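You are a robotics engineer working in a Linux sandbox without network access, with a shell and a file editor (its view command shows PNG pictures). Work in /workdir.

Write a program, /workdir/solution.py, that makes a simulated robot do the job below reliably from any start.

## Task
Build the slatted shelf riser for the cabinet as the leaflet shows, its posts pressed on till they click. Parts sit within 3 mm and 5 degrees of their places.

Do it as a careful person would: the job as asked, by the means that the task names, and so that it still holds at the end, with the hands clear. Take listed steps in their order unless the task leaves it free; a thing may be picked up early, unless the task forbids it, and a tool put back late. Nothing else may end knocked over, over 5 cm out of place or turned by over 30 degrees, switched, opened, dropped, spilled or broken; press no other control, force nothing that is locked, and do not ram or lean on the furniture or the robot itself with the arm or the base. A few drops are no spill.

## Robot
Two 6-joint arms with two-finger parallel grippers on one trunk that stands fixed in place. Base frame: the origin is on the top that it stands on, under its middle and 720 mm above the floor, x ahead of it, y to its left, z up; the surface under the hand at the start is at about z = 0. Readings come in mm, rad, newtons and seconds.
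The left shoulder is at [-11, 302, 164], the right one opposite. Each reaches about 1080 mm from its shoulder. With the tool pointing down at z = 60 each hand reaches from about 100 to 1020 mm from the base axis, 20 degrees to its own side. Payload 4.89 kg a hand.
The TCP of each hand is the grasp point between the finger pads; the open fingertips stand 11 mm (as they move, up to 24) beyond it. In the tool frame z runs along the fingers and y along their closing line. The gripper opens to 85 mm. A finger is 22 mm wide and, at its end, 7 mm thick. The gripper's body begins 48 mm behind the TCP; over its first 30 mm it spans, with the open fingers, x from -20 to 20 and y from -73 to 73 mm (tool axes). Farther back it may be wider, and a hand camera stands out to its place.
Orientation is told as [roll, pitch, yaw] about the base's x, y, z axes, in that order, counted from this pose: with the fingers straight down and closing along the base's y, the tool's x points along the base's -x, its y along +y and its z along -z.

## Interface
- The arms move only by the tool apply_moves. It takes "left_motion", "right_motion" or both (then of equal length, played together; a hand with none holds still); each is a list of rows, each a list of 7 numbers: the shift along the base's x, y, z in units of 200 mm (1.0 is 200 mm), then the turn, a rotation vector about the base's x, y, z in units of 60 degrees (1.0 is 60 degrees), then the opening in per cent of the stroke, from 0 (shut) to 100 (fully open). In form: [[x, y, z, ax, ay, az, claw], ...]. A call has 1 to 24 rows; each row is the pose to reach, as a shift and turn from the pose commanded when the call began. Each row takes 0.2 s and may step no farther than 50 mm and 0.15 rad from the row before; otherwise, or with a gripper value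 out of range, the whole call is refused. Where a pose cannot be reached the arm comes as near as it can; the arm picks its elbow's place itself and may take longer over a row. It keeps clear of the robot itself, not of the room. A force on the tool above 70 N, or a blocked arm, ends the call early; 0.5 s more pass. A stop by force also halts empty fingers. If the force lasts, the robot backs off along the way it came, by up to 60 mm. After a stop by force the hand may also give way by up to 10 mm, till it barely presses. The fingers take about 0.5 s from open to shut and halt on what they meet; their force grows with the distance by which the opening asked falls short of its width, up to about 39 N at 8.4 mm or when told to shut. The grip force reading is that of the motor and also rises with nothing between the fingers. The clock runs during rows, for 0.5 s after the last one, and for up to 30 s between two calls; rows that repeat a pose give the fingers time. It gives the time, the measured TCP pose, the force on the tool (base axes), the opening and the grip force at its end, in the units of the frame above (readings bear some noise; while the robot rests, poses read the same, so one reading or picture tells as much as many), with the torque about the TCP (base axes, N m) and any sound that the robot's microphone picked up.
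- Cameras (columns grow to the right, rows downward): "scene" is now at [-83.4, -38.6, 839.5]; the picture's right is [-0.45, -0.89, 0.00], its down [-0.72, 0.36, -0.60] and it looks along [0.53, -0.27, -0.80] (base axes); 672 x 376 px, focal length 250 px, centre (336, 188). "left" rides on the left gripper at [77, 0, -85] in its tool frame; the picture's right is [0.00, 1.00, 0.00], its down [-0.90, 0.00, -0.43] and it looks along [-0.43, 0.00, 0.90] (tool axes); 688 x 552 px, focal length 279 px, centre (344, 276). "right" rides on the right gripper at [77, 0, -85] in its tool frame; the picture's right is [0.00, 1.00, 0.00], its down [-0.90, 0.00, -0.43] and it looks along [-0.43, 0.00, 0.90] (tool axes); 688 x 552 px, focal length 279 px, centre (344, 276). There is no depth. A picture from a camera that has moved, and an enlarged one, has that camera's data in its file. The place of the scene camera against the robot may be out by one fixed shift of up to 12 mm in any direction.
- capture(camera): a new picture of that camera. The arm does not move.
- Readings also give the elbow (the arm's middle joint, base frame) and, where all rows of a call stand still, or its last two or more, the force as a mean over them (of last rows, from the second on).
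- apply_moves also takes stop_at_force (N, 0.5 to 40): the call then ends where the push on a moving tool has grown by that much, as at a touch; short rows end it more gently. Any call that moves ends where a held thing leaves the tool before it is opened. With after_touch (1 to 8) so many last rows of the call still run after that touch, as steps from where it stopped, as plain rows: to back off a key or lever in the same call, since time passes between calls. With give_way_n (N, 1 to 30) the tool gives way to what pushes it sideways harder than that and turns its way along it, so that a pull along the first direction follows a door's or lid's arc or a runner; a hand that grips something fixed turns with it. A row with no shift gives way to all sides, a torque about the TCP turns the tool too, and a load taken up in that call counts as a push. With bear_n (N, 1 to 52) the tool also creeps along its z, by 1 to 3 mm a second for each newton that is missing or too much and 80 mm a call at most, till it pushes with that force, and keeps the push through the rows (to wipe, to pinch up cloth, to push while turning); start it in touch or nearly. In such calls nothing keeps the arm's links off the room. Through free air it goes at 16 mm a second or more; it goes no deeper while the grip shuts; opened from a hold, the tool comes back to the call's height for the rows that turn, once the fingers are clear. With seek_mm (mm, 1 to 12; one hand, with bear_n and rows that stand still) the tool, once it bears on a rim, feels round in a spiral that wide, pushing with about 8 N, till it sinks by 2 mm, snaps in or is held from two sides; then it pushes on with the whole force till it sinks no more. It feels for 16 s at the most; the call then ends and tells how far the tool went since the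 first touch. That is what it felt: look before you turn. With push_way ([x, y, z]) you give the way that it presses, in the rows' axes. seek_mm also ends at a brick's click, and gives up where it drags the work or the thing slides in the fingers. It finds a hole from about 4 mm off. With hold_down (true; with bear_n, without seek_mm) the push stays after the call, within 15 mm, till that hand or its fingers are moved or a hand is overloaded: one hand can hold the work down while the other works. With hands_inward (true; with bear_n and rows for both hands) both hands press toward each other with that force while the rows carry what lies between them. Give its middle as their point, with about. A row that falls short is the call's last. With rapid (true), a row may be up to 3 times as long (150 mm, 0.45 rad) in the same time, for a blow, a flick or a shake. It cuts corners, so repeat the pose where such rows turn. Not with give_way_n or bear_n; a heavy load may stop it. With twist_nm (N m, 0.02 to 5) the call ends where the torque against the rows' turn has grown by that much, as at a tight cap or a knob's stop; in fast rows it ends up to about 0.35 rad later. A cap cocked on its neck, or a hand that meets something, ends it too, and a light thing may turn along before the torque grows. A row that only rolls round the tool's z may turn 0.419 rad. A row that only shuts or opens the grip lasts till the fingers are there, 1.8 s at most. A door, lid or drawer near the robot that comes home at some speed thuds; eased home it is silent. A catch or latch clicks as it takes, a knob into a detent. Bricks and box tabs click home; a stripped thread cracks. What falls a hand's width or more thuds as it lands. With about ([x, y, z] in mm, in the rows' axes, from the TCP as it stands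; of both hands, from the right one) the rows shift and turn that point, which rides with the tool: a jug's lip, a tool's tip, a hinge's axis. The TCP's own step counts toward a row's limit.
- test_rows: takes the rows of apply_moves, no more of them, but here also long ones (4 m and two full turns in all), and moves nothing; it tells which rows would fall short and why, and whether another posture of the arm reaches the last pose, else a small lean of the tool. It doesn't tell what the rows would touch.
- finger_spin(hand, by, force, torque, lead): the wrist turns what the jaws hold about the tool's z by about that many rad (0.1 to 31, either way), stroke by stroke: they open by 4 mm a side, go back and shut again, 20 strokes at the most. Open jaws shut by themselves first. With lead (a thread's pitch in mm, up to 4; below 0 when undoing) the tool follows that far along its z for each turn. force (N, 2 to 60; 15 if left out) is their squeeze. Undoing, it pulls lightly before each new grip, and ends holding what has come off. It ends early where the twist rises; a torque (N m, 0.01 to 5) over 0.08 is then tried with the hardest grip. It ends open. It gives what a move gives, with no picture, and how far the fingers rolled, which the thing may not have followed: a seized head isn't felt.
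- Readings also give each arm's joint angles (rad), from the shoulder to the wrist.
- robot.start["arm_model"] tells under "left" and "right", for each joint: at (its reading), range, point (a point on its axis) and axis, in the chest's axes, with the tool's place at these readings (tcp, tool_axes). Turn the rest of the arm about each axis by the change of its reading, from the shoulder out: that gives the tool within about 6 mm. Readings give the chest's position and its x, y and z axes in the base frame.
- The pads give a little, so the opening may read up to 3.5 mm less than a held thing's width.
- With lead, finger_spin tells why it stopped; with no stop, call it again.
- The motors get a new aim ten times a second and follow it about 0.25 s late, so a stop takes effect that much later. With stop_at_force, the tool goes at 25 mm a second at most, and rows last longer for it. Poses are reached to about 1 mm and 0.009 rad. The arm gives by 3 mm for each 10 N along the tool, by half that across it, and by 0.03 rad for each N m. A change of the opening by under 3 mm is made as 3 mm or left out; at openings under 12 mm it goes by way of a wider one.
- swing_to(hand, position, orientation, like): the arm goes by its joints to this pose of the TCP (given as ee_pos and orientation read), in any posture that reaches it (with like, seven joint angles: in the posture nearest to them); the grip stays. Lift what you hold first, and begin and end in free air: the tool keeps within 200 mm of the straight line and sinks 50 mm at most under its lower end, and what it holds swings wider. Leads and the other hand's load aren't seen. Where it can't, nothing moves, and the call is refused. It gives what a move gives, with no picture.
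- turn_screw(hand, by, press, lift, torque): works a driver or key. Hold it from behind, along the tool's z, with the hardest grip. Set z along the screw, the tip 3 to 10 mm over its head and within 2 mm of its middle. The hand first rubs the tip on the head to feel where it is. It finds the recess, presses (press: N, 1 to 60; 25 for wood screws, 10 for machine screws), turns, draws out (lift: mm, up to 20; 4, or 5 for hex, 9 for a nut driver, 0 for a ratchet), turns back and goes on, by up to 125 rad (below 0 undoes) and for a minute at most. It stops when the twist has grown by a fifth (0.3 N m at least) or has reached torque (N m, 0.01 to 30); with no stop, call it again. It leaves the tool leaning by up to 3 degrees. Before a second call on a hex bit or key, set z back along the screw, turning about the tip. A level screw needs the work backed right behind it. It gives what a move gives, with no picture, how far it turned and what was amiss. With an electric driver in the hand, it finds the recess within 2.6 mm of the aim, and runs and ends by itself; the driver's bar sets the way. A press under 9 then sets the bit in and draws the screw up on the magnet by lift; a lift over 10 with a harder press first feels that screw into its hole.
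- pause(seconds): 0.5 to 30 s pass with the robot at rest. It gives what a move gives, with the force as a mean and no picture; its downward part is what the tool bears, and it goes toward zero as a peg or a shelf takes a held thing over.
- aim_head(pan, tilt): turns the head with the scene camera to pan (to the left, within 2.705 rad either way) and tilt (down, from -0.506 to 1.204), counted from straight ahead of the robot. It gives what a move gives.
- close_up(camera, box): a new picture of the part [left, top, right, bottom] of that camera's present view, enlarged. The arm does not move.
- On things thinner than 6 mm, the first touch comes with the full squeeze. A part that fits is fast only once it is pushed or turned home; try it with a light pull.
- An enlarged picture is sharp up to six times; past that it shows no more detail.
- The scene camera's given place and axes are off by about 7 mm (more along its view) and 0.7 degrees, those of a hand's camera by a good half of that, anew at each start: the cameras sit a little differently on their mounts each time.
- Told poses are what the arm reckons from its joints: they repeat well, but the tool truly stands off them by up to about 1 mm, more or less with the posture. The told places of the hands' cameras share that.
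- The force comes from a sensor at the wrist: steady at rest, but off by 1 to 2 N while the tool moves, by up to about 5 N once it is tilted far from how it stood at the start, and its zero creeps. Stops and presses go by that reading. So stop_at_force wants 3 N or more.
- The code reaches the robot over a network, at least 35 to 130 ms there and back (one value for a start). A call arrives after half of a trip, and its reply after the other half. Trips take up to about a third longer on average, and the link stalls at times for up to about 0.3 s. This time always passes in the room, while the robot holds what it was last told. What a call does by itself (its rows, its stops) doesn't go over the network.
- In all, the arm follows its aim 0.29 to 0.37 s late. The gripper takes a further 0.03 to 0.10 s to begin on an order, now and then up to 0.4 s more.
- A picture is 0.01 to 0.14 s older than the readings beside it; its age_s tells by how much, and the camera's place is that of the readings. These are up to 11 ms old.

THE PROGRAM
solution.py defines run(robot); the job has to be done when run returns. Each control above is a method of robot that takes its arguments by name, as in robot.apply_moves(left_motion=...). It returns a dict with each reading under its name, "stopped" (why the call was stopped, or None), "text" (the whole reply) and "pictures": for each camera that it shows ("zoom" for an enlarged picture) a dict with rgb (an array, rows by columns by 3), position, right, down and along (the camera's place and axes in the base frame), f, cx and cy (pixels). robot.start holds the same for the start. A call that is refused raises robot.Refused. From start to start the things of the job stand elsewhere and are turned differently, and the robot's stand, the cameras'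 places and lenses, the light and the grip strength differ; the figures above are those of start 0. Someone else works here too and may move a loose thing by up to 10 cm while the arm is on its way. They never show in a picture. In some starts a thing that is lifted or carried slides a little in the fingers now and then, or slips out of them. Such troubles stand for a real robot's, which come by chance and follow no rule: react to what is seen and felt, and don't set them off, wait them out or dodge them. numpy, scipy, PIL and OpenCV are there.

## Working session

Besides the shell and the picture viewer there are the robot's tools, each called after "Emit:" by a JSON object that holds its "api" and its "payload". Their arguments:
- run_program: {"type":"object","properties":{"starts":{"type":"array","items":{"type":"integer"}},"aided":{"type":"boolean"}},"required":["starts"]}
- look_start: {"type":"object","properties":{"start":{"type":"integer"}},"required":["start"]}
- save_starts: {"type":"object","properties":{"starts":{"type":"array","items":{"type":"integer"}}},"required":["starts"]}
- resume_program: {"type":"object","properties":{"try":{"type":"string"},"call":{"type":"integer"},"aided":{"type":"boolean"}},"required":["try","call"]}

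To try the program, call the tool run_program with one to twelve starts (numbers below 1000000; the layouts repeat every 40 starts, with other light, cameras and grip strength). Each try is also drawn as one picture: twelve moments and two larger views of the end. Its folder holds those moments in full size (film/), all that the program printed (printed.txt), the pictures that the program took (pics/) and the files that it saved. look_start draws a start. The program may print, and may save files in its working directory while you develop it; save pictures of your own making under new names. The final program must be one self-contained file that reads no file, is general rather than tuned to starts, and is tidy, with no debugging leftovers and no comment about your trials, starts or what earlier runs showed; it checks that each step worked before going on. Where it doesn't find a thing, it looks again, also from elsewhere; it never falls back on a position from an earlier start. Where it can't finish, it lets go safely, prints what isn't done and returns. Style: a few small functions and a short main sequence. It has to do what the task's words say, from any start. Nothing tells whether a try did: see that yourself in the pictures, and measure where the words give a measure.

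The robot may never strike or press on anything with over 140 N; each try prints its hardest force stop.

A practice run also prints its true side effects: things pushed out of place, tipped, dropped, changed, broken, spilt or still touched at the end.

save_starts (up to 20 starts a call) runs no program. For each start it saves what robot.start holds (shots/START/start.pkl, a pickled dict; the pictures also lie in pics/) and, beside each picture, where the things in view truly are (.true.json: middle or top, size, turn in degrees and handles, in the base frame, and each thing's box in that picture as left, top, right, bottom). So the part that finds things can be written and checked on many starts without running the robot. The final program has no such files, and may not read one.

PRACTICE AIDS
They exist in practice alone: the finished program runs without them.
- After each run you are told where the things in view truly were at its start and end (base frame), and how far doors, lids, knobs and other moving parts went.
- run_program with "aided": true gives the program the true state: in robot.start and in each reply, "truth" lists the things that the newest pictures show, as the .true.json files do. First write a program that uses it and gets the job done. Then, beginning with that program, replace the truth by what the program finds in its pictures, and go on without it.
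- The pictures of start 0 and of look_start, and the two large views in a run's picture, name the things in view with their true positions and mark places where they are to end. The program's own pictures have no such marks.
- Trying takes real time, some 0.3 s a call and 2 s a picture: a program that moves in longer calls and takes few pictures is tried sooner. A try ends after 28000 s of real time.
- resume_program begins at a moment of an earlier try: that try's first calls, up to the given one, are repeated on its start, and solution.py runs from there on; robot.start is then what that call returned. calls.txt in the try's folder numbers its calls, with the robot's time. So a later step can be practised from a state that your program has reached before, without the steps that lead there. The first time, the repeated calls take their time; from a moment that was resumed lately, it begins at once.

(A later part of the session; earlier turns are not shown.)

```bash
cd /workdir; for n in 'side rail' 'parts tray' ; do grep "$n" /tmp/sum.txt | sed 's/ {(.*//' ; done; grep 'post' /tmp/sum.txt | sed 's/ {(.*//';  grep 'slat' /tmp/sum.txt | sed 's/ {(.*//'| cut -c1-100; grep -v -E '==|post|slat|side rail|parts tray|riser frame|leaflet' /tmp/sum.txt | head; sed 's/.*{/{/' /tmp/sum.txt | grep '^{' | sort | uniq -c
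```

```text
    0 side rail 2 [(333, -755, 29, 98, 0), (286, -889, 25, 54, 4)]
    1 side rail 2 [(259, -768, 27, -92, 4), (387, -866, 24, -131, 1)]
    2 side rail 2 [(223, -745, 21, 111, 66), (308, -859, 25, 115, 3)]
    3 side rail 2 [(406, -810, 27, 96, 3), (402, -872, 22, -71, 0)]
    4 side rail 2 [(308, -781, 29, -95, 0), (250, -819, 29, 87, 0)]
    5 side rail 2 [(320, -787, 29, -91, 0), (319, -842, 29, -91, 0)]
    6 side rail 2 [(268, -757, 29, -91, 0), (221, -868, 22, -97, 0)]
    7 side rail 2 [(295, -710, 29, -95, 0), (324, -820, 22, -83, 0)]
    8 side rail 2 [(233, -770, 26, 92, 3), (407, -874, 24, 162, 1)]
    9 side rail 2 [(340, -765, 29, -90, 0), (265, -873, 22, 81, 0)]
    10 side rail 2 [(403, -773, 27, 71, 4), (347, -891, 24, 121, 1)]
    11 side rail 2 [(347, -863, 29, 82, 0), (311, -919, 29, -88, 0)]
    12 side rail 2 [(334, -811, 29, -89, 0), (302, -941, 24, -59, 1)]
    13 side rail 2 [(290, -765, 29, -90, 0), (338, -893, 24, 27, 1)]
    14 side rail 2 [(317, -869, 29, -93, 0), (276, -994, 19, 87, 91)]
    15 side rail 2 [(340, -765, 29, -90, 0), (405, -891, 22, 92, 0)]
    16 side rail 2 [(327, -820, 29, -91, 0), (362, -902, 24, -126, 55)]
    17 side rail 2 [(266, -829, 26, -18, 3), (410, -815, 24, 73, 1)]
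    18 side rail 2 [(277, -781, 29, -92, 0), (252, -889, 26, 32, 5)]
    19 side rail 2 [(327, -778, 29, -93, 0), (239, -845, 27, 103, 4)]
    20 side rail 2 [(332, -782, 29, -89, 0), (387, -851, 29, 114, 0)]
    21 side rail 2 [(305, -814, 29, -104, 0), (340, -941, 24, -66, 1)]
    22 side rail 2 [(330, -719, 26, 176, 0), (337, -893, 22, -94, 0)]
    23 side rail 2 [(355, -813, 29, 98, 0), (317, -893, 22, 83, 0)]
    24 side rail 2 [(243, -814, 27, 80, 3), (301, -920, 25, 110, 2)]
    25 side rail 2 [(328, -865, 29, -89, 0), (308, -953, 25, 130, 3)]
    26 side rail 2 [(272, -733, 14, -91, 90), (425, -867, 22, 91, 88)]
    27 side rail 2 [(196, -890, 22, -77, 0), (336, -709, 26, 2, 0)]
    28 side rail 2 [(330, -765, 29, -86, 0), (322, -898, 13, 110, 110)]
    29 side rail 2 [(328, -767, 29, -91, 0), (358, -890, 20, 90, 90)]
    30 side rail 2 [(407, -769, 27, 97, 4), (227, -822, 26, 84, 3)]
    31 side rail 2 [(331, -882, 22, 91, 0), (289, -837, 29, 93, 2)]
    32 side rail 2 [(408, -783, 26, -75, 3), (340, -894, 24, -60, 1)]
    33 side rail 2 [(337, -768, 29, -88, 0), (381, -868, 24, 70, 1)]
    34 side rail 2 [(331, -765, 29, -89, 0), (305, -897, 13, -74, 111)]
    35 side rail 2 [(334, -763, 29, -86, 0), (429, -822, 27, -95, 3)]
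    36 side rail 2 [(303, -712, 29, -96, 0), (322, -818, 24, -66, 1)]
    37 side rail 2 [(332, -742, 14, -77, 90), (407, -876, 21, 97, 95)]
    38 side rail 2 [(340, -765, 29, -90, 0), (340, -820, 29, -90, 0)]
    39 side rail 2 [(260, -724, 29, -87, 0), (308, -841, 13, 98, 109)]
    0 parts tray 2 [(277, -735, 11, -87, 0), (266, -156, 7, -90, 0)]
    1 parts tray 2 [(304, -188, 7, -94, 0), (340, -730, 11, -90, 0)]
    2 parts tray 2 [(324, -156, 7, -90, 0), (314, -734, 11, -86, 0)]
    3 parts tray 2 [(305, -152, 7, -84, 0), (310, -741, 11, -85, 0)]
    4 parts tray 2 [(322, -152, 7, -89, 0), (310, -746, 11, -95, 0)]
    5 parts tray 2 [(321, -752, 11, -91, 0), (316, -153, 7, -85, 0)]
    6 parts tray 2 [(269, -154, 7, -86, 0), (269, -722, 11, -91, 0)]
    7 parts tray 2 [(240, -120, 7, -90, 0), (240, -680, 11, -90, 0)]
    8 parts tray 2 [(314, -155, 7, -92, 0), (331, -740, 11, -91, 0)]
    9 parts tray 2 [(340, -730, 11, -90, 0), (302, -165, 7, -87, 0)]
    10 parts tray 2 [(326, -154, 7, -92, 0), (322, -729, 11, -88, 0)]
    11 parts tray 2 [(308, -829, 11, -88, 0), (306, -267, 7, -90, 0)]
    12 parts tray 2 [(334, -776, 11, -89, 0), (336, -220, 7, -92, 0)]
    13 parts tray 2 [(290, -730, 11, -90, 0), (259, -164, 7, -86, 0)]
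    14 parts tray 2 [(318, -834, 11, -93, 0), (343, -252, 7, -94, 0)]
    15 parts tray 2 [(314, -153, 7, -96, 0), (340, -730, 11, -90, 0)]
    16 parts tray 2 [(325, -222, 7, -91, 0), (327, -785, 11, -91, 0)]
    17 parts tray 2 [(339, -683, 11, -93, 0), (318, -122, 7, -93, 0)]
    18 parts tray 2 [(279, -746, 11, -92, 0), (280, -177, 7, -85, 0)]
    19 parts tray 2 [(329, -743, 11, -93, 0), (332, -171, 7, -88, 0)]
    20 parts tray 2 [(333, -154, 7, -88, 0), (331, -747, 11, -89, 0)]
    21 parts tray 2 [(321, -213, 7, -92, 0), (314, -780, 11, -104, 0)]
    22 parts tray 2 [(340, -730, 11, -90, 0), (326, -165, 7, -92, 0)]
    23 parts tray 2 [(340, -730, 11, -90, 0), (313, -159, 7, -87, 0)]
    24 parts tray 2 [(332, -231, 7, -91, 0), (338, -783, 11, -91, 0)]
    25 parts tray 2 [(328, -830, 11, -89, 0), (331, -271, 7, -93, 0)]
    26 parts tray 2 [(318, -733, 11, -89, 0), (327, -152, 7, -88, 0)]
    27 parts tray 2 [(242, -726, 11, -89, 0), (222, -158, 7, -84, 0)]
    28 parts tray 2 [(327, -730, 11, -86, 0), (313, -172, 7, -89, 0)]
    29 parts tray 2 [(316, -165, 7, -84, 0), (328, -732, 11, -91, 0)]
    30 parts tray 2 [(328, -722, 11, -91, 0), (340, -170, 7, -90, 0)]
    31 parts tray 2 [(335, -155, 7, -94, 0), (340, -730, 11, -90, 0)]
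    32 parts tray 2 [(323, -179, 7, -89, 0), (313, -734, 11, -89, 0)]
    33 parts tray 2 [(336, -733, 11, -88, 0), (327, -166, 7, -89, 0)]
    34 parts tray 2 [(330, -730, 11, -89, 0), (313, -154, 7, -80, 0)]
    35 parts tray 2 [(319, -165, 7, -90, 0), (332, -728, 11, -86, 0)]
    36 parts tray 2 [(306, -677, 11, -96, 0), (329, -132, 7, -86, 0)]
    37 parts tray 2 [(340, -740, 11, -83, 0), (339, -179, 7, -92, 0)]
    38 parts tray 2 [(332, -160, 7, -89, 0), (340, -730, 11, -90, 0)]
    39 parts tray 2 [(276, -120, 7, -93, 0), (258, -689, 11, -87, 0)]
    0 corner post 4 [(222, -648, 54, -87, 0), (225, -708, 54, -87, 0), (322, -643, 54, -87, 0), (325, -702, 54, -87, 0)]
    1 corner post 4 [(290, -640, 54, -90, 0), (290, -700, 54, -90, 0), (390, -640, 54, -90, 0), (390, -700, 54, -90, 0)]
    2 corner post 4 [(257, -648, 54, -86, 0), (262, -704, 55, -89, 5), (357, -641, 54, -86, 0), (361, -701, 54, -86, 0)]
    3 corner post 4 [(252, -655, 54, -85, 0), (257, -715, 54, -85, 0), (351, -647, 54, -85, 0), (357, -706, 54, -85, 0)]
    4 corner post 4 [(268, -653, 54, -95, 0), (263, -712, 54, -95, 0), (367, -661, 54, -95, 0), (363, -720, 54, -95, 0)]
    5 corner post 4 [(273, -660, 54, -91, 0), (272, -720, 54, -91, 0), (373, -663, 54, -91, 0), (372, -723, 54, -91, 0)]
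    6 corner post 4 [(221, -631, 54, -91, 0), (219, -691, 54, -91, 0), (321, -633, 54, -91, 0), (319, -693, 54, -91, 0)]
    7 corner post 4 [(190, -590, 54, -90, 0), (190, -650, 54, -90, 0), (290, -590, 54, -90, 0), (290, -650, 54, -90, 0)]
    8 corner post 4 [(283, -649, 54, -91, 0), (281, -709, 54, -91, 0), (383, -651, 54, -91, 0), (381, -711, 54, -91, 0)]
    9 corner post 4 [(290, -640, 54, -90, 0), (290, -700, 54, -90, 0), (390, -640, 54, -90, 0), (390, -700, 54, -90, 0)]
    10 corner post 4 [(268, -641, 54, -88, 0), (271, -701, 54, -88, 0), (368, -637, 54, -88, 0), (370, -697, 54, -88, 0)]
    11 corner post 4 [(255, -741, 54, -88, 0), (257, -801, 54, -88, 0), (354, -737, 54, -88, 0), (357, -797, 54, -88, 0)]
    12 corner post 4 [(283, -687, 54, -89, 0), (283, -747, 54, -89, 0), (383, -686, 54, -89, 0), (383, -746, 54, -89, 0)]
    13 corner post 4 [(240, -640, 54, -90, 0), (240, -700, 54, -90, 0), (340, -640, 54, -90, 0), (340, -700, 54, -90, 0)]
    14 corner post 4 [(272, -742, 54, -93, 0), (270, -802, 54, -93, 0), (372, -747, 54, -93, 0), (370, -807, 54, -93, 0)]
    15 corner post 4 [(290, -640, 54, -90, 0), (290, -700, 54, -90, 0), (390, -640, 54, -90, 0), (390, -700, 54, -90, 0)]
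    16 corner post 4 [(280, -694, 54, -91, 0), (278, -754, 54, -91, 0), (380, -696, 54, -91, 0), (378, -756, 54, -91, 0)]
    17 corner post 4 [(294, -590, 54, -93, 0), (291, -650, 54, -93, 0), (394, -596, 54, -93, 0), (391, -656, 54, -93, 0)]
    18 corner post 4 [(232, -654, 54, -92, 0), (230, -714, 54, -92, 0), (332, -658, 54, -92, 0), (330, -718, 54, -92, 0)]
    19 corner post 4 [(283, -651, 54, -93, 0), (280, -711, 54, -93, 0), (382, -655, 54, -93, 0), (380, -715, 54, -93, 0)]
    20 corner post 4 [(280, -658, 54, -89, 0), (281, -718, 54, -89, 0), (380, -657, 54, -89, 0), (381, -717, 54, -89, 0)]
    21 corner post 4 [(288, -680, 54, -104, 0), (273, -738, 54, -104, 0), (385, -705, 54, -104, 0), (370, -763, 54, -104, 0)]
    22 corner post 4 [(290, -640, 54, -90, 0), (290, -700, 54, -90, 0), (390, -640, 54, -90, 0), (390, -700, 54, -90, 0)]
    23 corner post 4 [(290, -640, 54, -90, 0), (290, -700, 54, -90, 0), (390, -640, 54, -90, 0), (390, -700, 54, -90, 0)]
    24 corner post 4 [(289, -692, 54, -91, 0), (288, -752, 54, -91, 0), (389, -694, 54, -91, 0), (388, -754, 54, -91, 0)]
    25 corner post 4 [(277, -740, 54, -89, 0), (278, -800, 54, -89, 0), (377, -739, 54, -89, 0), (378, -799, 54, -89, 0)]
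    26 corner post 4 [(266, -644, 54, -89, 0), (265, -699, 55, -70, 6), (366, -642, 54, -89, 0), (367, -702, 54, -89, 0)]
    27 corner post 4 [(191, -637, 54, -89, 0), (192, -697, 54, -89, 0), (291, -635, 54, -89, 0), (292, -695, 54, -89, 0)]
    28 corner post 4 [(271, -644, 54, -86, 0), (275, -704, 54, -86, 0), (370, -637, 54, -86, 0), (375, -697, 54, -86, 0)]
    29 corner post 4 [(279, -641, 54, -91, 0), (279, -701, 54, -91, 0), (379, -642, 54, -91, 0), (379, -702, 54, -91, 0)]
    30 corner post 4 [(281, -631, 54, -91, 0), (279, -691, 54, -91, 0), (381, -633, 54, -91, 0), (379, -693, 54, -91, 0)]
    31 corner post 4 [(290, -640, 54, -90, 0), (290, -700, 54, -90, 0), (390, -640, 54, -90, 0), (390, -700, 54, -90, 0)]
    32 corner post 4 [(262, -645, 54, -89, 0), (263, -705, 54, -89, 0), (362, -643, 54, -89, 0), (363, -703, 54, -89, 0)]
    33 corner post 4 [(283, -644, 54, -88, 0), (285, -704, 54, -88, 0), (383, -641, 54, -88, 0), (385, -701, 54, -88, 0)]
    34 corner post 4 [(279, -641, 54, -89, 0), (280, -701, 54, -89, 0), (379, -640, 54, -89, 0), (380, -700, 54, -89, 0)]
    35 corner post 4 [(275, -642, 54, -86, 0), (280, -701, 54, -86, 0), (375, -635, 54, -86, 0), (379, -694, 54, -86, 0)]
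    36 corner post 4 [(266, -582, 54, -96, 0), (260, -642, 54, -96, 0), (365, -592, 54, -96, 0), (359, -652, 54, -96, 0)]
    37 corner post 4 [(280, -657, 54, -83, 0), (287, -716, 54, -80, 0), (379, -645, 54, -83, 0), (386, -704, 54, -83, 0)]
    38 corner post 4 [(290, -640, 54, -90, 0), (290, -700, 54, -90, 0), (390, -640, 54, -90, 0), (390, -700, 54, -90, 0)]
    39 corner post 4 [(204, -601, 54, -87, 0), (207, -661, 54, -87, 0), (304, -597, 54, -87, 0), (307, -657, 54, -87, 0)]
    0 slat 5 [(266, -62, 19, 0, 0), (266, -109, 19, 0, 0), (266, -156, 19, 0, 0), (266, -203, 19, 0,
    1 slat 5 [(311, -94, 19, -4, 0), (307, -141, 19, -4, 0), (304, -188, 19, -4, 0), (300, -235, 19,
    2 slat 5 [(324, -62, 19, 0, 0), (324, -109, 19, 0, 0), (324, -156, 19, 0, 0), (324, -203, 19, 0,
    3 slat 5 [(296, -58, 19, 6, 0), (300, -105, 19, 6, 0), (305, -152, 19, 6, 0), (310, -199, 19, 6,
    4 slat 5 [(320, -58, 19, 1, 0), (321, -105, 19, 1, 0), (322, -152, 19, 1, 0), (323, -199, 19, 1,
    5 slat 5 [(308, -59, 19, 5, 0), (312, -106, 19, 5, 0), (316, -153, 19, 5, 0), (320, -200, 19, 5,
    6 slat 5 [(263, -61, 19, 4, 0), (266, -107, 19, 4, 0), (269, -154, 19, 4, 0), (272, -201, 19, 4,
    7 slat 5 [(240, -26, 19, 0, 0), (240, -73, 19, 0, 0), (240, -120, 19, 0, 0), (240, -167, 19, 0, 
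    8 slat 5 [(318, -61, 19, -2, 0), (316, -108, 19, -2, 0), (314, -155, 19, -2, 0), (312, -202, 19,
    9 slat 5 [(297, -71, 19, 3, 0), (300, -118, 19, 3, 0), (302, -165, 19, 3, 0), (305, -212, 19, 3,
    10 slat 5 [(328, -60, 19, -2, 0), (327, -107, 19, -2, 0), (326, -154, 19, -2, 0), (324, -201, 19
    11 slat 5 [(306, -173, 19, 0, 0), (306, -220, 19, 0, 0), (306, -267, 19, 0, 0), (306, -314, 19, 
    12 slat 5 [(340, -126, 19, -2, 0), (338, -173, 19, -2, 0), (336, -220, 19, -2, 0), (334, -267, 1
    13 slat 5 [(252, -70, 19, 4, 0), (256, -117, 19, 4, 0), (259, -164, 19, 4, 0), (263, -210, 19, 4
    14 slat 5 [(349, -159, 19, -4, 0), (346, -206, 19, -4, 0), (343, -252, 19, -4, 0), (339, -299, 1
    15 slat 5 [(323, -59, 19, -6, 0), (319, -106, 19, -6, 0), (314, -153, 19, -6, 0), (309, -200, 19
    16 slat 5 [(328, -128, 19, -1, 0), (327, -175, 19, -1, 0), (325, -222, 19, -1, 0), (324, -269, 1
    17 slat 5 [(323, -28, 19, -3, 0), (321, -75, 19, -3, 0), (318, -122, 19, -3, 0), (315, -169, 19,
    18 slat 5 [(272, -83, 19, 5, 0), (276, -130, 19, 5, 0), (280, -177, 19, 5, 0), (284, -224, 19, 5
    19 slat 5 [(329, -77, 19, 2, 0), (331, -124, 19, 2, 0), (332, -171, 19, 2, 0), (334, -218, 19, 2
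    20 slat 5 [(330, -60, 19, 2, 0), (331, -107, 19, 2, 0), (333, -154, 19, 2, 0), (334, -201, 19, 2
    21 slat 5 [(324, -119, 19, -2, 0), (323, -166, 19, -2, 0), (321, -213, 19, -2, 0), (319, -260, 1
    22 slat 5 [(329, -71, 19, -2, 0), (328, -118, 19, -2, 0), (326, -165, 19, -2, 0), (324, -212, 19
    23 slat 5 [(308, -65, 19, 3, 0), (310, -112, 19, 3, 0), (313, -159, 19, 3, 0), (315, -206, 19, 3
    24 slat 5 [(333, -137, 19, -1, 0), (332, -184, 19, -1, 0), (332, -231, 19, -1, 0), (331, -278, 1
    25 slat 5 [(336, -177, 19, -3, 0), (334, -224, 19, -3, 0), (331, -271, 19, -3, 0), (329, -317, 1
    26 slat 5 [(324, -58, 19, 2, 0), (325, -105, 19, 2, 0), (327, -152, 19, 2, 0), (328, -199, 19, 2
    27 slat 5 [(211, -64, 19, 6, 0), (217, -111, 19, 6, 0), (222, -158, 19, 6, 0), (227, -204, 19, 6
    28 slat 5 [(310, -78, 19, 1, 0), (311, -125, 19, 1, 0), (313, -172, 19, 1, 0), (314, -219, 19, 1
    29 slat 5 [(307, -72, 19, 6, 0), (311, -119, 19, 6, 0), (316, -165, 19, 6, 0), (321, -212, 19, 6
    30 slat 5 [(340, -76, 19, 0, 0), (340, -123, 19, 0, 0), (340, -170, 19, 0, 0), (340, -217, 19, 0
    31 slat 5 [(341, -62, 19, -4, 0), (338, -108, 19, -4, 0), (335, -155, 19, -4, 0), (332, -202, 19
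    32 slat 5 [(322, -85, 19, 1, 0), (322, -132, 19, 1, 0), (323, -179, 19, 1, 0), (323, -226, 19, 1
    33 slat 5 [(325, -72, 19, 1, 0), (326, -119, 19, 1, 0), (327, -166, 19, 1, 0), (328, -213, 19, 1
    34 slat 5 [(297, -61, 19, 10, 0), (305, -107, 19, 10, 0), (313, -154, 19, 10, 0), (321, -200, 19
    35 slat 5 [(319, -71, 19, 0, 0), (319, -118, 19, 0, 0), (319, -165, 19, 0, 0), (319, -212, 19, 0
    36 slat 5 [(322, -38, 19, 4, 0), (325, -85, 19, 4, 0), (329, -132, 19, 4, 0), (332, -179, 19, 4,
    37 slat 5 [(342, -85, 19, -2, 0), (341, -132, 19, -2, 0), (339, -179, 19, -2, 0), (338, -226, 19
    38 slat 5 [(330, -66, 19, 1, 0), (331, -113, 19, 1, 0), (332, -160, 19, 1, 0), (333, -207, 19, 1
    39 slat 5 [(280, -26, 19, -3, 0), (278, -73, 19, -3, 0), (276, -120, 19, -3, 0), (273, -167, 19,
    2 yellow t-shirt 1 [{'name': 'yellow t-shirt', 'centre': [182.0, 150.0, 22.0], 'corners': [[288.0, 181.0, 10.0], [126.0, 266.0, 5.0], [71.0, 132.0, 15.0], [185.0, 55.0, 16.0]], 'top_z': 65.0, 'own_corners': [[131.0, 127.0, 3.0], [186.0, 156.0, 2.0], [214.0, 88.0, 1.0], [138.0, 265.0, 1.0]], 'lies_open': 0.22, 'neck': [227.0, 185.0, 2.0], 'box': [63, 348, 129, 376]}] {()}
    3 yellow t-shirt 1 [{'name': 'yellow t-shirt', 'centre': [182.0, 150.0, 22.0], 'corners': [[288.0, 181.0, 10.0], [126.0, 266.0, 5.0], [71.0, 132.0, 15.0], [185.0, 55.0, 16.0]], 'top_z': 65.0, 'own_corners': [[131.0, 127.0, 3.0], [186.0, 156.0, 2.0], [214.0, 88.0, 1.0], [138.0, 265.0, 1.0]], 'lies_open': 0.22, 'neck': [227.0, 185.0, 2.0], 'box': [64, 126, 82, 140]}] {()}
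    4 yellow t-shirt 1 [{'name': 'yellow t-shirt', 'centre': [182.0, 150.0, 22.0], 'corners': [[288.0, 181.0, 10.0], [126.0, 266.0, 5.0], [71.0, 132.0, 15.0], [185.0, 55.0, 16.0]], 'top_z': 65.0, 'own_corners': [[131.0, 127.0, 3.0], [186.0, 156.0, 2.0], [214.0, 88.0, 1.0], [138.0, 265.0, 1.0]], 'lies_open': 0.22, 'neck': [227.0, 185.0, 2.0], 'box': [61, 113, 88, 130]}] {()}
    5 yellow t-shirt 1 [{'name': 'yellow t-shirt', 'centre': [182.0, 150.0, 22.0], 'corners': [[288.0, 181.0, 10.0], [126.0, 266.0, 5.0], [71.0, 132.0, 15.0], [185.0, 55.0, 16.0]], 'top_z': 65.0, 'own_corners': [[131.0, 127.0, 3.0], [186.0, 156.0, 2.0], [214.0, 88.0, 1.0], [138.0, 265.0, 1.0]], 'lies_open': 0.22, 'neck': [227.0, 185.0, 2.0], 'box': [68, 152, 89, 165]}] {()}
    6 yellow t-shirt 1 [{'name': 'yellow t-shirt', 'centre': [132.0, 150.0, 22.0], 'corners': [[238.0, 181.0, 10.0], [76.0, 266.0, 5.0], [21.0, 132.0, 15.0], [135.0, 55.0, 16.0]], 'top_z': 65.0, 'own_corners': [[81.0, 127.0, 3.0], [136.0, 156.0, 2.0], [164.0, 88.0, 1.0], [88.0, 265.0, 1.0]], 'lies_open': 0.22, 'neck': [177.0, 185.0, 2.0], 'box': [19, 325, 99, 376]}] {()}
    8 yellow t-shirt 1 [{'name': 'yellow t-shirt', 'centre': [182.0, 150.0, 22.0], 'corners': [[288.0, 181.0, 10.0], [126.0, 266.0, 5.0], [71.0, 132.0, 15.0], [185.0, 55.0, 16.0]], 'top_z': 65.0, 'own_corners': [[131.0, 127.0, 3.0], [186.0, 156.0, 2.0], [214.0, 88.0, 1.0], [138.0, 265.0, 1.0]], 'lies_open': 0.22, 'neck': [227.0, 185.0, 2.0], 'box': [28, 120, 46, 135]}] {()}
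    9 yellow t-shirt 1 [{'name': 'yellow t-shirt', 'centre': [182.0, 150.0, 22.0], 'corners': [[288.0, 181.0, 10.0], [126.0, 266.0, 5.0], [71.0, 132.0, 15.0], [185.0, 55.0, 16.0]], 'top_z': 65.0, 'own_corners': [[131.0, 127.0, 3.0], [186.0, 156.0, 2.0], [214.0, 88.0, 1.0], [138.0, 265.0, 1.0]], 'lies_open': 0.22, 'neck': [227.0, 185.0, 2.0], 'box': [73, 333, 145, 376]}] {()}
    10 yellow t-shirt 1 [{'name': 'yellow t-shirt', 'centre': [182.0, 150.0, 22.0], 'corners': [[288.0, 181.0, 10.0], [126.0, 266.0, 5.0], [71.0, 132.0, 15.0], [185.0, 55.0, 16.0]], 'top_z': 65.0, 'own_corners': [[131.0, 127.0, 3.0], [186.0, 156.0, 2.0], [214.0, 88.0, 1.0], [138.0, 265.0, 1.0]], 'lies_open': 0.22, 'neck': [227.0, 185.0, 2.0]}] {()}
    11 yellow t-shirt 1 [{'name': 'yellow t-shirt', 'centre': [182.0, 50.0, 22.0], 'corners': [[288.0, 81.0, 10.0], [126.0, 166.0, 5.0], [71.0, 32.0, 15.0], [185.0, -45.0, 16.0]], 'top_z': 65.0, 'own_corners': [[131.0, 27.0, 3.0], [186.0, 56.0, 2.0], [214.0, -12.0, 1.0], [138.0, 165.0, 1.0]], 'lies_open': 0.22, 'neck': [227.0, 85.0, 2.0], 'box': [66, 123, 83, 137]}] {()}
    12 yellow t-shirt 1 [{'name': 'yellow t-shirt', 'centre': [182.0, 100.0, 22.0], 'corners': [[288.0, 131.0, 10.0], [126.0, 216.0, 5.0], [71.0, 82.0, 15.0], [185.0, 5.0, 16.0]], 'top_z': 65.0, 'own_corners': [[131.0, 77.0, 3.0], [186.0, 106.0, 2.0], [214.0, 38.0, 1.0], [138.0, 215.0, 1.0]], 'lies_open': 0.22, 'neck': [227.0, 135.0, 2.0], 'box': [58, 134, 78, 148]}] {()}
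     25 {()}
     40 {(19, 19, 100)}
     40 {(19, 190, 43)}
     40 {(240, 190, 37)}
     40 {(240, 22, 10)}
     40 {(260, 300, 22), (260, 300, 14)}
     19 {(420, 193, 265)}
```

```bash
cd /workdir; cat > lib0.py <<'E'
import numpy as np
from scipy.spatial.transform import Rotation as Rot
R0=np.diag([-1.,1.,-1.])
class Arm:
    def __init__(s,robot,hand):
        s.r=robot; s.h=hand; s.last=robot.start
        s.p=np.array(robot.start[hand+'_ee_pos'],float)
        s.R=Rot.from_euler('xyz',robot.start[hand+'_orientation'])
        s.g=100
    def go(s,p=None,R=None,g=None,step=45,**kw):
        p=s.p if p is None else np.array(p,float); R=s.R if R is None else R; g=s.g if g is None else g
        while True:
            d=p-s.p; w=(R*s.R.inv()).as_rotvec()
            n=int(max(1,np.ceil(np.linalg.norm(d)/step),np.ceil(np.linalg.norm(w)/0.14)))
            m=min(n,24)
            rows=[[*(d*k/n/200),*(w*k/n/(np.pi/3)),g] for k in range(1,m+1)]
            s.last=s.r.apply_moves(**{s.h+'_motion':rows},**kw)
            s.p=s.p+d*m/n; s.R=Rot.from_rotvec(w*m/n)*s.R; s.g=g
            if m==n: return s.last
E
cat lib0.py > solution.py; cat >> solution.py <<'E'
def run(robot):
    r=robot.close_up(camera='scene',box=[280,90,405,205])
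    print(r['text'])
    a=Arm(robot,'right')
    a.go([300,-700,330])
    r=a.go([340,-420,300],Rot.from_euler('y',-0.5))
    print(r['text'], r['pictures'].keys())
    r=robot.capture(camera='right'); print(r['text'], r['pictures'].keys())
    for box in ([200,100,488,330],[150,100,350,260],[330,100,530,260],[150,220,350,380],[330,220,530,380]):
        r=robot.close_up(camera='right',box=box)
    print(r['text'],{k:{a:(b if a!='rgb' else b.shape) for a,b in v.items()} for k,v in r['pictures'].items()})
E
```

```text
(no output)
```

Emit:
{"api": "run_program", "payload": {"starts": [0], "aided": true}}

```text
start 0: the program ran to its end; ended at 5 s after 9 calls; force stops 0; side effects: none; picture: runs/003_start0/film.png
truly, at the start (base frame, mm): riser frame middle [290.0, -450.0, 19.0], turned -90.0 degrees; side rail middle [333.0, -755.0, 29.0], turned 98.0 degrees; side rail middle [286.0, -889.0, 25.0], turned 54.0 degrees; slat middle [266.0, -62.0, 19.0], turned 0.0 degrees; slat middle [266.0, -109.0, 19.0], turned 0.0 degrees; slat middle [266.0, -156.0, 19.0], turned 0.0 degrees; slat middle [266.0, -203.0, 19.0], turned 0.0 degrees; slat middle [266.0, -250.0, 19.0], turned 0.0 degrees; corner post middle [222.0, -648.0, 54.0], turned -87.0 degrees; corner post middle [225.0, -708.0, 54.0], turned -87.0 degrees; corner post middle [322.0, -643.0, 54.0], turned -87.0 degrees; corner post middle [325.0, -702.0, 54.0], turned -87.0 degrees; parts tray middle [277.0, -735.0, 11.0], turned -87.0 degrees; leaflet middle [580.0, -411.0, 133.0], turned -91.0 degrees; parts tray middle [266.0, -156.0, 7.0], turned -90.0 degrees
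truly, at the end (base frame, mm): riser frame middle [290.0, -450.0, 19.0], turned -90.0 degrees; side rail middle [333.0, -755.0, 29.0], turned 98.0 degrees; slat middle [266.0, -62.0, 19.0], turned 0.0 degrees; slat middle [266.0, -109.0, 19.0], turned 0.0 degrees; slat middle [266.0, -156.0, 19.0], turned 0.0 degrees; slat middle [266.0, -203.0, 19.0], turned 0.0 degrees; slat middle [266.0, -250.0, 19.0], turned 0.0 degrees; corner post middle [222.0, -648.0, 54.0], turned -87.0 degrees; corner post middle [322.0, -643.0, 54.0], turned -87.0 degrees; corner post middle [325.0, -702.0, 54.0], turned -87.0 degrees; leaflet middle [580.0, -411.0, 133.0], turned -91.0 degrees; parts tray middle [277.0, -735.0, 11.0], turned -87.0 degrees; parts tray middle [266.0, -156.0, 7.0], turned -90.0 degrees
3.27 times; it has an f, cx and cy of its own
time_s: 4.3
left_ee_pos: [559.3, -38.6, 305.2]
left_orientation: [0.0, 0.0, 0.0]
left_contact_force: [0.1, 0.0, 0.1]
left_wrist_torque: [0.0, 0.02, 0.0]
left_finger_gap: 85.2
left_finger_force: 0.0
left_joint angles: [0.543, 0.419, 0.0, 1.166, 1.585, 1.571, 0.543]
left_elbow: [204.0, 325.0, 552.1]
right_ee_pos: [334.4, -462.4, 304.1]
right_orientation: [0.002, -0.426, -0.004]
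right_contact_force: [-0.4, -1.4, 0.2]
right_wrist_torque: [0.15, -0.11, 0.02]
right_finger_gap: 85.2
right_finger_force: 0.0
right_joint angles: [-1.08, -0.991, 0.0, 2.286, 1.504, 1.197, -1.038]
right_elbow: [-101.2, -103.0, 397.0]
right hand out of reach, approached as far as the arm can: row 7 (row 7: the arm would meet the robot's body; short by 43.0 mm and 0.07 rad)
right joints allow a turn about the tool's z of: [4.014, -1.92]
chest position: [0.1, -0.1, 164.1]
chest axes: [[1.0, 0.0, 0.0], [0.0, 1.0, 0.0], [0.0, 0.0, 1.0]]
head pan, tilt: [-0.466, 0.932] dict_keys([])
taken dict_keys(['right'])
3.44 times; it has an f, cx and cy of its own {'zoom': {'position': array([ 228.8, -462.2,  349.3]), 'right': array([0.0017, 1.    , 0.0031]), 'down': array([ 0.6452, -0.0034,  0.764 ]), 'along': array([ 7.640e-01,  7.000e-04, -6.452e-01]), 'f': 959.3, 'cx': 48.2, 'cy': 193.4, 'age_s': 0.013, 'rgb': (552, 688, 3)}}
```

```bash
cd /workdir; ls -R runs/003_start0; cat runs/003_start0/calls.txt; head -5 runs/003_start0/printed.txt
```

```text
runs/003_start0:
calls.txt
film
film.png
pics
printed.txt
solution.py

runs/003_start0/film:
00_0s.png
01_0s.png
02_0s.png
03_5s.png
04_5s.png
05_5s.png
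06_5s.png
07_5s.png
08_5s.png
09_5s.png
10_5s.png
11_5s.png

runs/003_start0/pics:
000_left.json
000_left.png
000_right.json
000_right.png
000_scene.json
000_scene.png
001_zoom.json
001_zoom.png
004_right.json
004_right.png
005_zoom.json
005_zoom.png
006_zoom.json
006_zoom.png
007_zoom.json
007_zoom.png
008_zoom.json
008_zoom.png
010_zoom.json
010_zoom.png
1 0.1 s close_up
2 2.1 s apply_moves
3 4.3 s apply_moves
4 4.4 s capture
5 4.5 s close_up
6 4.7 s close_up
7 4.9 s close_up
8 5.0 s close_up
9 5.1 s close_up
3.27 times; it has an f, cx and cy of its own
time_s: 4.3
left_ee_pos: [559.3, -38.6, 305.2]
left_orientation: [0.0, 0.0, 0.0]
left_contact_force: [0.1, 0.0, 0.1]
```

View /workdir/runs/003_start0/pics/004_right.png

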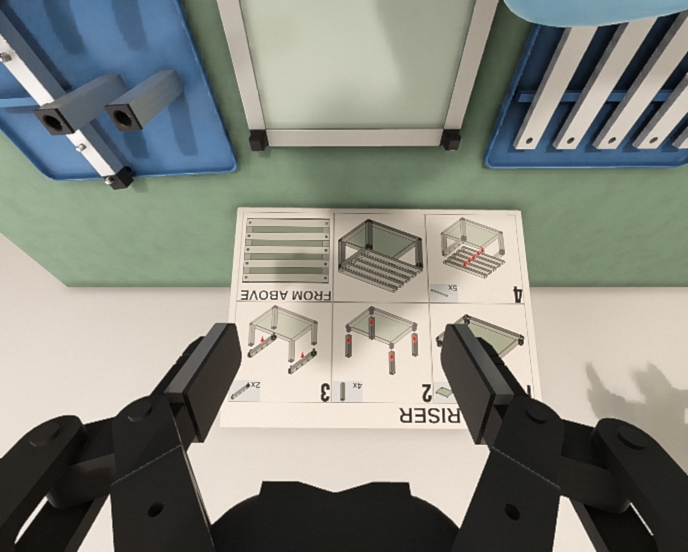

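View /workdir/runs/003_start0/pics/001_zoom.png

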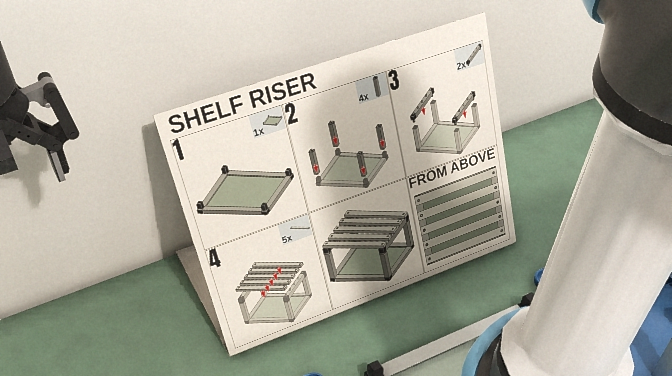

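View /workdir/runs/003_start0/film.png

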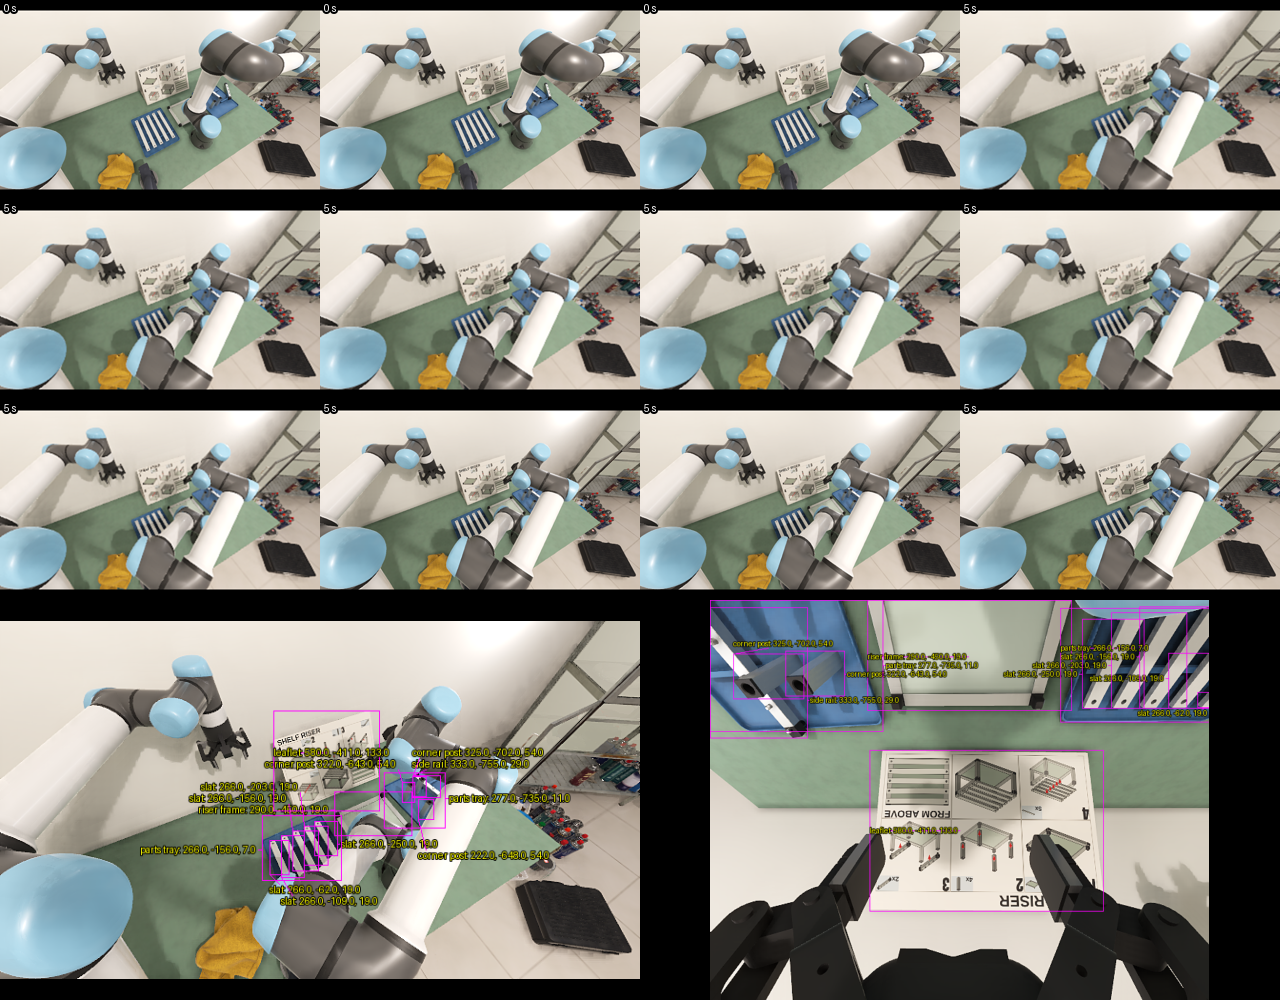

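```bash
cd /workdir; cat lib0.py > solution.py; cat >> solution.py <<'E'
def run(robot):
    a=Arm(robot,'right')
    a.go([300,-700,330])
    r=a.go([440,-460,300],Rot.from_euler('y',-0.3))
    print(r['text'])
    r=robot.capture(camera='right')
    r=a.go([440,-420,330],Rot.from_euler('y',-0.5))
    print(r['text'])
    r=robot.capture(camera='right')
    P=r['pictures']['right']
    for box in ([200,100,344,215],[280,100,424,215],[380,100,524,215],[200,200,344,315],[280,200,424,315],[380,200,524,315]):
        r=robot.close_up(camera='right',box=box)
    r=a.go([400,-460,280],Rot.from_euler('y',0))
    r=robot.capture(camera='right')
    r=a.go([400,-560,170],Rot.from_euler('y',0))
    print(r['text'])
    r=robot.capture(camera='right')
    r=a.go([400,-760,170],Rot.from_euler('y',0))
    r=robot.capture(camera='right')
    r=a.go([400,-460,170],Rot.from_euler('y',0))
    r=a.go([400,-200,170],Rot.from_euler('y',0))
    print(r['text'])
    r=robot.capture(camera='right')
E
```

```text
(no output)
```

Emit:
{"api": "run_program", "payload": {"starts": [0], "aided": true}}

```text
start 0: the program ran to its end; ended at 16 s after 20 calls; force stops 0; side effects: none; picture: runs/004_start0/film.png
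truly, at the start (base frame, mm): riser frame middle [290.0, -450.0, 19.0], turned -90.0 degrees; side rail middle [333.0, -755.0, 29.0], turned 98.0 degrees; side rail middle [286.0, -889.0, 25.0], turned 54.0 degrees; slat middle [266.0, -62.0, 19.0], turned 0.0 degrees; slat middle [266.0, -109.0, 19.0], turned 0.0 degrees; slat middle [266.0, -156.0, 19.0], turned 0.0 degrees; slat middle [266.0, -203.0, 19.0], turned 0.0 degrees; slat middle [266.0, -250.0, 19.0], turned 0.0 degrees; corner post middle [222.0, -648.0, 54.0], turned -87.0 degrees; corner post middle [225.0, -708.0, 54.0], turned -87.0 degrees; corner post middle [322.0, -643.0, 54.0], turned -87.0 degrees; corner post middle [325.0, -702.0, 54.0], turned -87.0 degrees; parts tray middle [277.0, -735.0, 11.0], turned -87.0 degrees; leaflet middle [580.0, -411.0, 133.0], turned -91.0 degrees; parts tray middle [266.0, -156.0, 7.0], turned -90.0 degrees
truly, at the end (base frame, mm): riser frame middle [290.0, -450.0, 19.0], turned -90.0 degrees; side rail middle [333.0, -755.0, 29.0], turned 98.0 degrees; side rail middle [286.0, -889.0, 25.0], turned 54.0 degrees; slat middle [266.0, -62.0, 19.0], turned 0.0 degrees; slat middle [266.0, -109.0, 19.0], turned 0.0 degrees; slat middle [266.0, -156.0, 19.0], turned 0.0 degrees; slat middle [266.0, -203.0, 19.0], turned 0.0 degrees; slat middle [266.0, -250.0, 19.0], turned 0.0 degrees; corner post middle [222.0, -648.0, 54.0], turned -87.0 degrees; corner post middle [225.0, -708.0, 54.0], turned -87.0 degrees; corner post middle [322.0, -643.0, 54.0], turned -87.0 degrees; corner post middle [325.0, -702.0, 54.0], turned -87.0 degrees; parts tray middle [266.0, -156.0, 7.0], turned -90.0 degrees; leaflet middle [580.0, -411.0, 133.0], turned -91.0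 degrees
.0, 0.0], [0.0, 1.0, 0.0], [0.0, 0.0, 1.0]]
head pan, tilt: [-0.466, 0.932]
time_s: 5.6
left_ee_pos: [559.3, -38.7, 305.1]
left_orientation: [0.0, 0.0, 0.0]
left_contact_force: [-0.1, -0.1, 0.0]
left_wrist_torque: [0.01, -0.01, 0.0]
left_finger_gap: 85.2
left_finger_force: 0.0
left_joint angles: [0.543, 0.419, 0.0, 1.166, 1.585, 1.571, 0.545]
left_elbow: [204.0, 325.0, 552.1]
right_ee_pos: [439.9, -419.8, 330.4]
right_orientation: [-0.004, -0.501, -0.002]
right_contact_force: [-0.4, -1.5, 0.9]
right_wrist_torque: [0.2, -0.08, 0.03]
right_finger_gap: 85.2
right_finger_force: 0.0
right_joint angles: [-0.529, -0.644, 0.0, 2.225, 2.025, 1.33, -0.471]
right_elbow: [-157.2, -284.9, 504.2]
right joints allow a turn about the tool's z of: [3.491, -2.443]
chest position: [0.1, -0.1, 164.1]
chest axes: [[1.0, 0.0, 0.0], [0.0, 1.0, 0.0], [0.0, 0.0, 1.0]]
head pan, tilt: [-0.466, 0.932]
time_s: 9.7
left_ee_pos: [559.3, -38.7, 305.1]
left_orientation: [0.0, 0.0, 0.0]
left_contact_force: [0.0, 0.0, 0.3]
left_wrist_torque: [-0.01, 0.0, 0.0]
left_finger_gap: 85.2
left_finger_force: 0.0
left_joint angles: [0.543, 0.419, 0.0, 1.166, 1.585, 1.571, 0.545]
left_elbow: [204.0, 325.0, 552.1]
right_ee_pos: [399.6, -559.7, 169.8]
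right_orientation: [0.001, 0.003, -0.004]
right_contact_force: [-0.2, 0.0, 0.3]
right_wrist_torque: [0.0, -0.04, -0.01]
right_finger_gap: 85.2
right_finger_force: 0.0
right_joint angles: [-0.763, -0.272, 0.0, 2.267, 1.99, 1.573, -0.759]
right_elbow: [-18.2, -336.1, 573.1]
right joints allow a turn about the tool's z of: [3.665, -2.269]
chest position: [0.1, -0.1, 164.1]
chest axes: [[1.0, 0.0, 0.0], [0.0, 1.0, 0.0], [0.0, 0.0, 1.0]]
head pan, tilt: [-0.466, 0.932]
time_s: 15.9
left_ee_pos: [559.3, -38.6, 305.1]
left_orientation: [0.0, 0.0, 0.0]
left_contact_force: [0.1, 0.0, 0.0]
left_wrist_torque: [0.0, 0.01, 0.0]
left_finger_gap: 85.2
left_finger_force: 0.1
left_joint angles: [0.545, 0.419, 0.0, 1.166, 1.585, 1.571, 0.545]
left_elbow: [204.0, 325.0, 552.1]
right_ee_pos: [399.8, -200.3, 169.2]
right_orientation: [-0.005, 0.004, -0.003]
right_contact_force: [-0.1, -0.1, 0.9]
right_wrist_torque: [0.03, -0.01, 0.01]
right_finger_gap: 85.2
right_finger_force: 0.0
right_joint angles: [0.239, -0.164, 0.0, 2.187, 2.019, 1.574, 0.243]
right_elbow: [-9.0, -430.0, 582.8]
right joints allow a turn about the tool's z of: [2.793, -3.142]
chest position: [0.1, -0.1, 164.1]
chest axes: [[1.0, 0.0, 0.0], [0.0, 1.0, 0.0], [0.0, 0.0, 1.0]]
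head pan, tilt: [-0.466, 0.932]
```

```bash
cd /workdir; ls runs/004_start0/pics; python3 -c "
from PIL import Image
import glob
f=sorted(glob.glob('runs/004_start0/pics/*zoom.png'))
W=Image.new('RGB',(688*3,552*2))
for i,n in enumerate(f[::-1]):
    W.paste(Image.open(n).rotate(180),((i%3)*688,(i//3)*552))
W.save('/tmp/m0.png')
f=sorted(glob.glob('runs/004_start0/pics/*right.png'))[1:]
W=Image.new('RGB',(688*3,552*2))
for i,n in enumerate(f):
    W.paste(Image.open(n),((i%3)*688,(i//3)*552))
W.save('/tmp/m1.png')
"
```

```text
000_left.json
000_left.png
000_right.json
000_right.png
000_scene.json
000_scene.png
003_right.json
003_right.png
006_right.json
006_right.png
007_zoom.json
007_zoom.png
008_zoom.json
008_zoom.png
009_zoom.json
009_zoom.png
010_zoom.json
010_zoom.png
011_zoom.json
011_zoom.png
012_zoom.json
012_zoom.png
014_right.json
014_right.png
016_right.json
016_right.png
019_right.json
019_right.png
022_right.json
022_right.png
```

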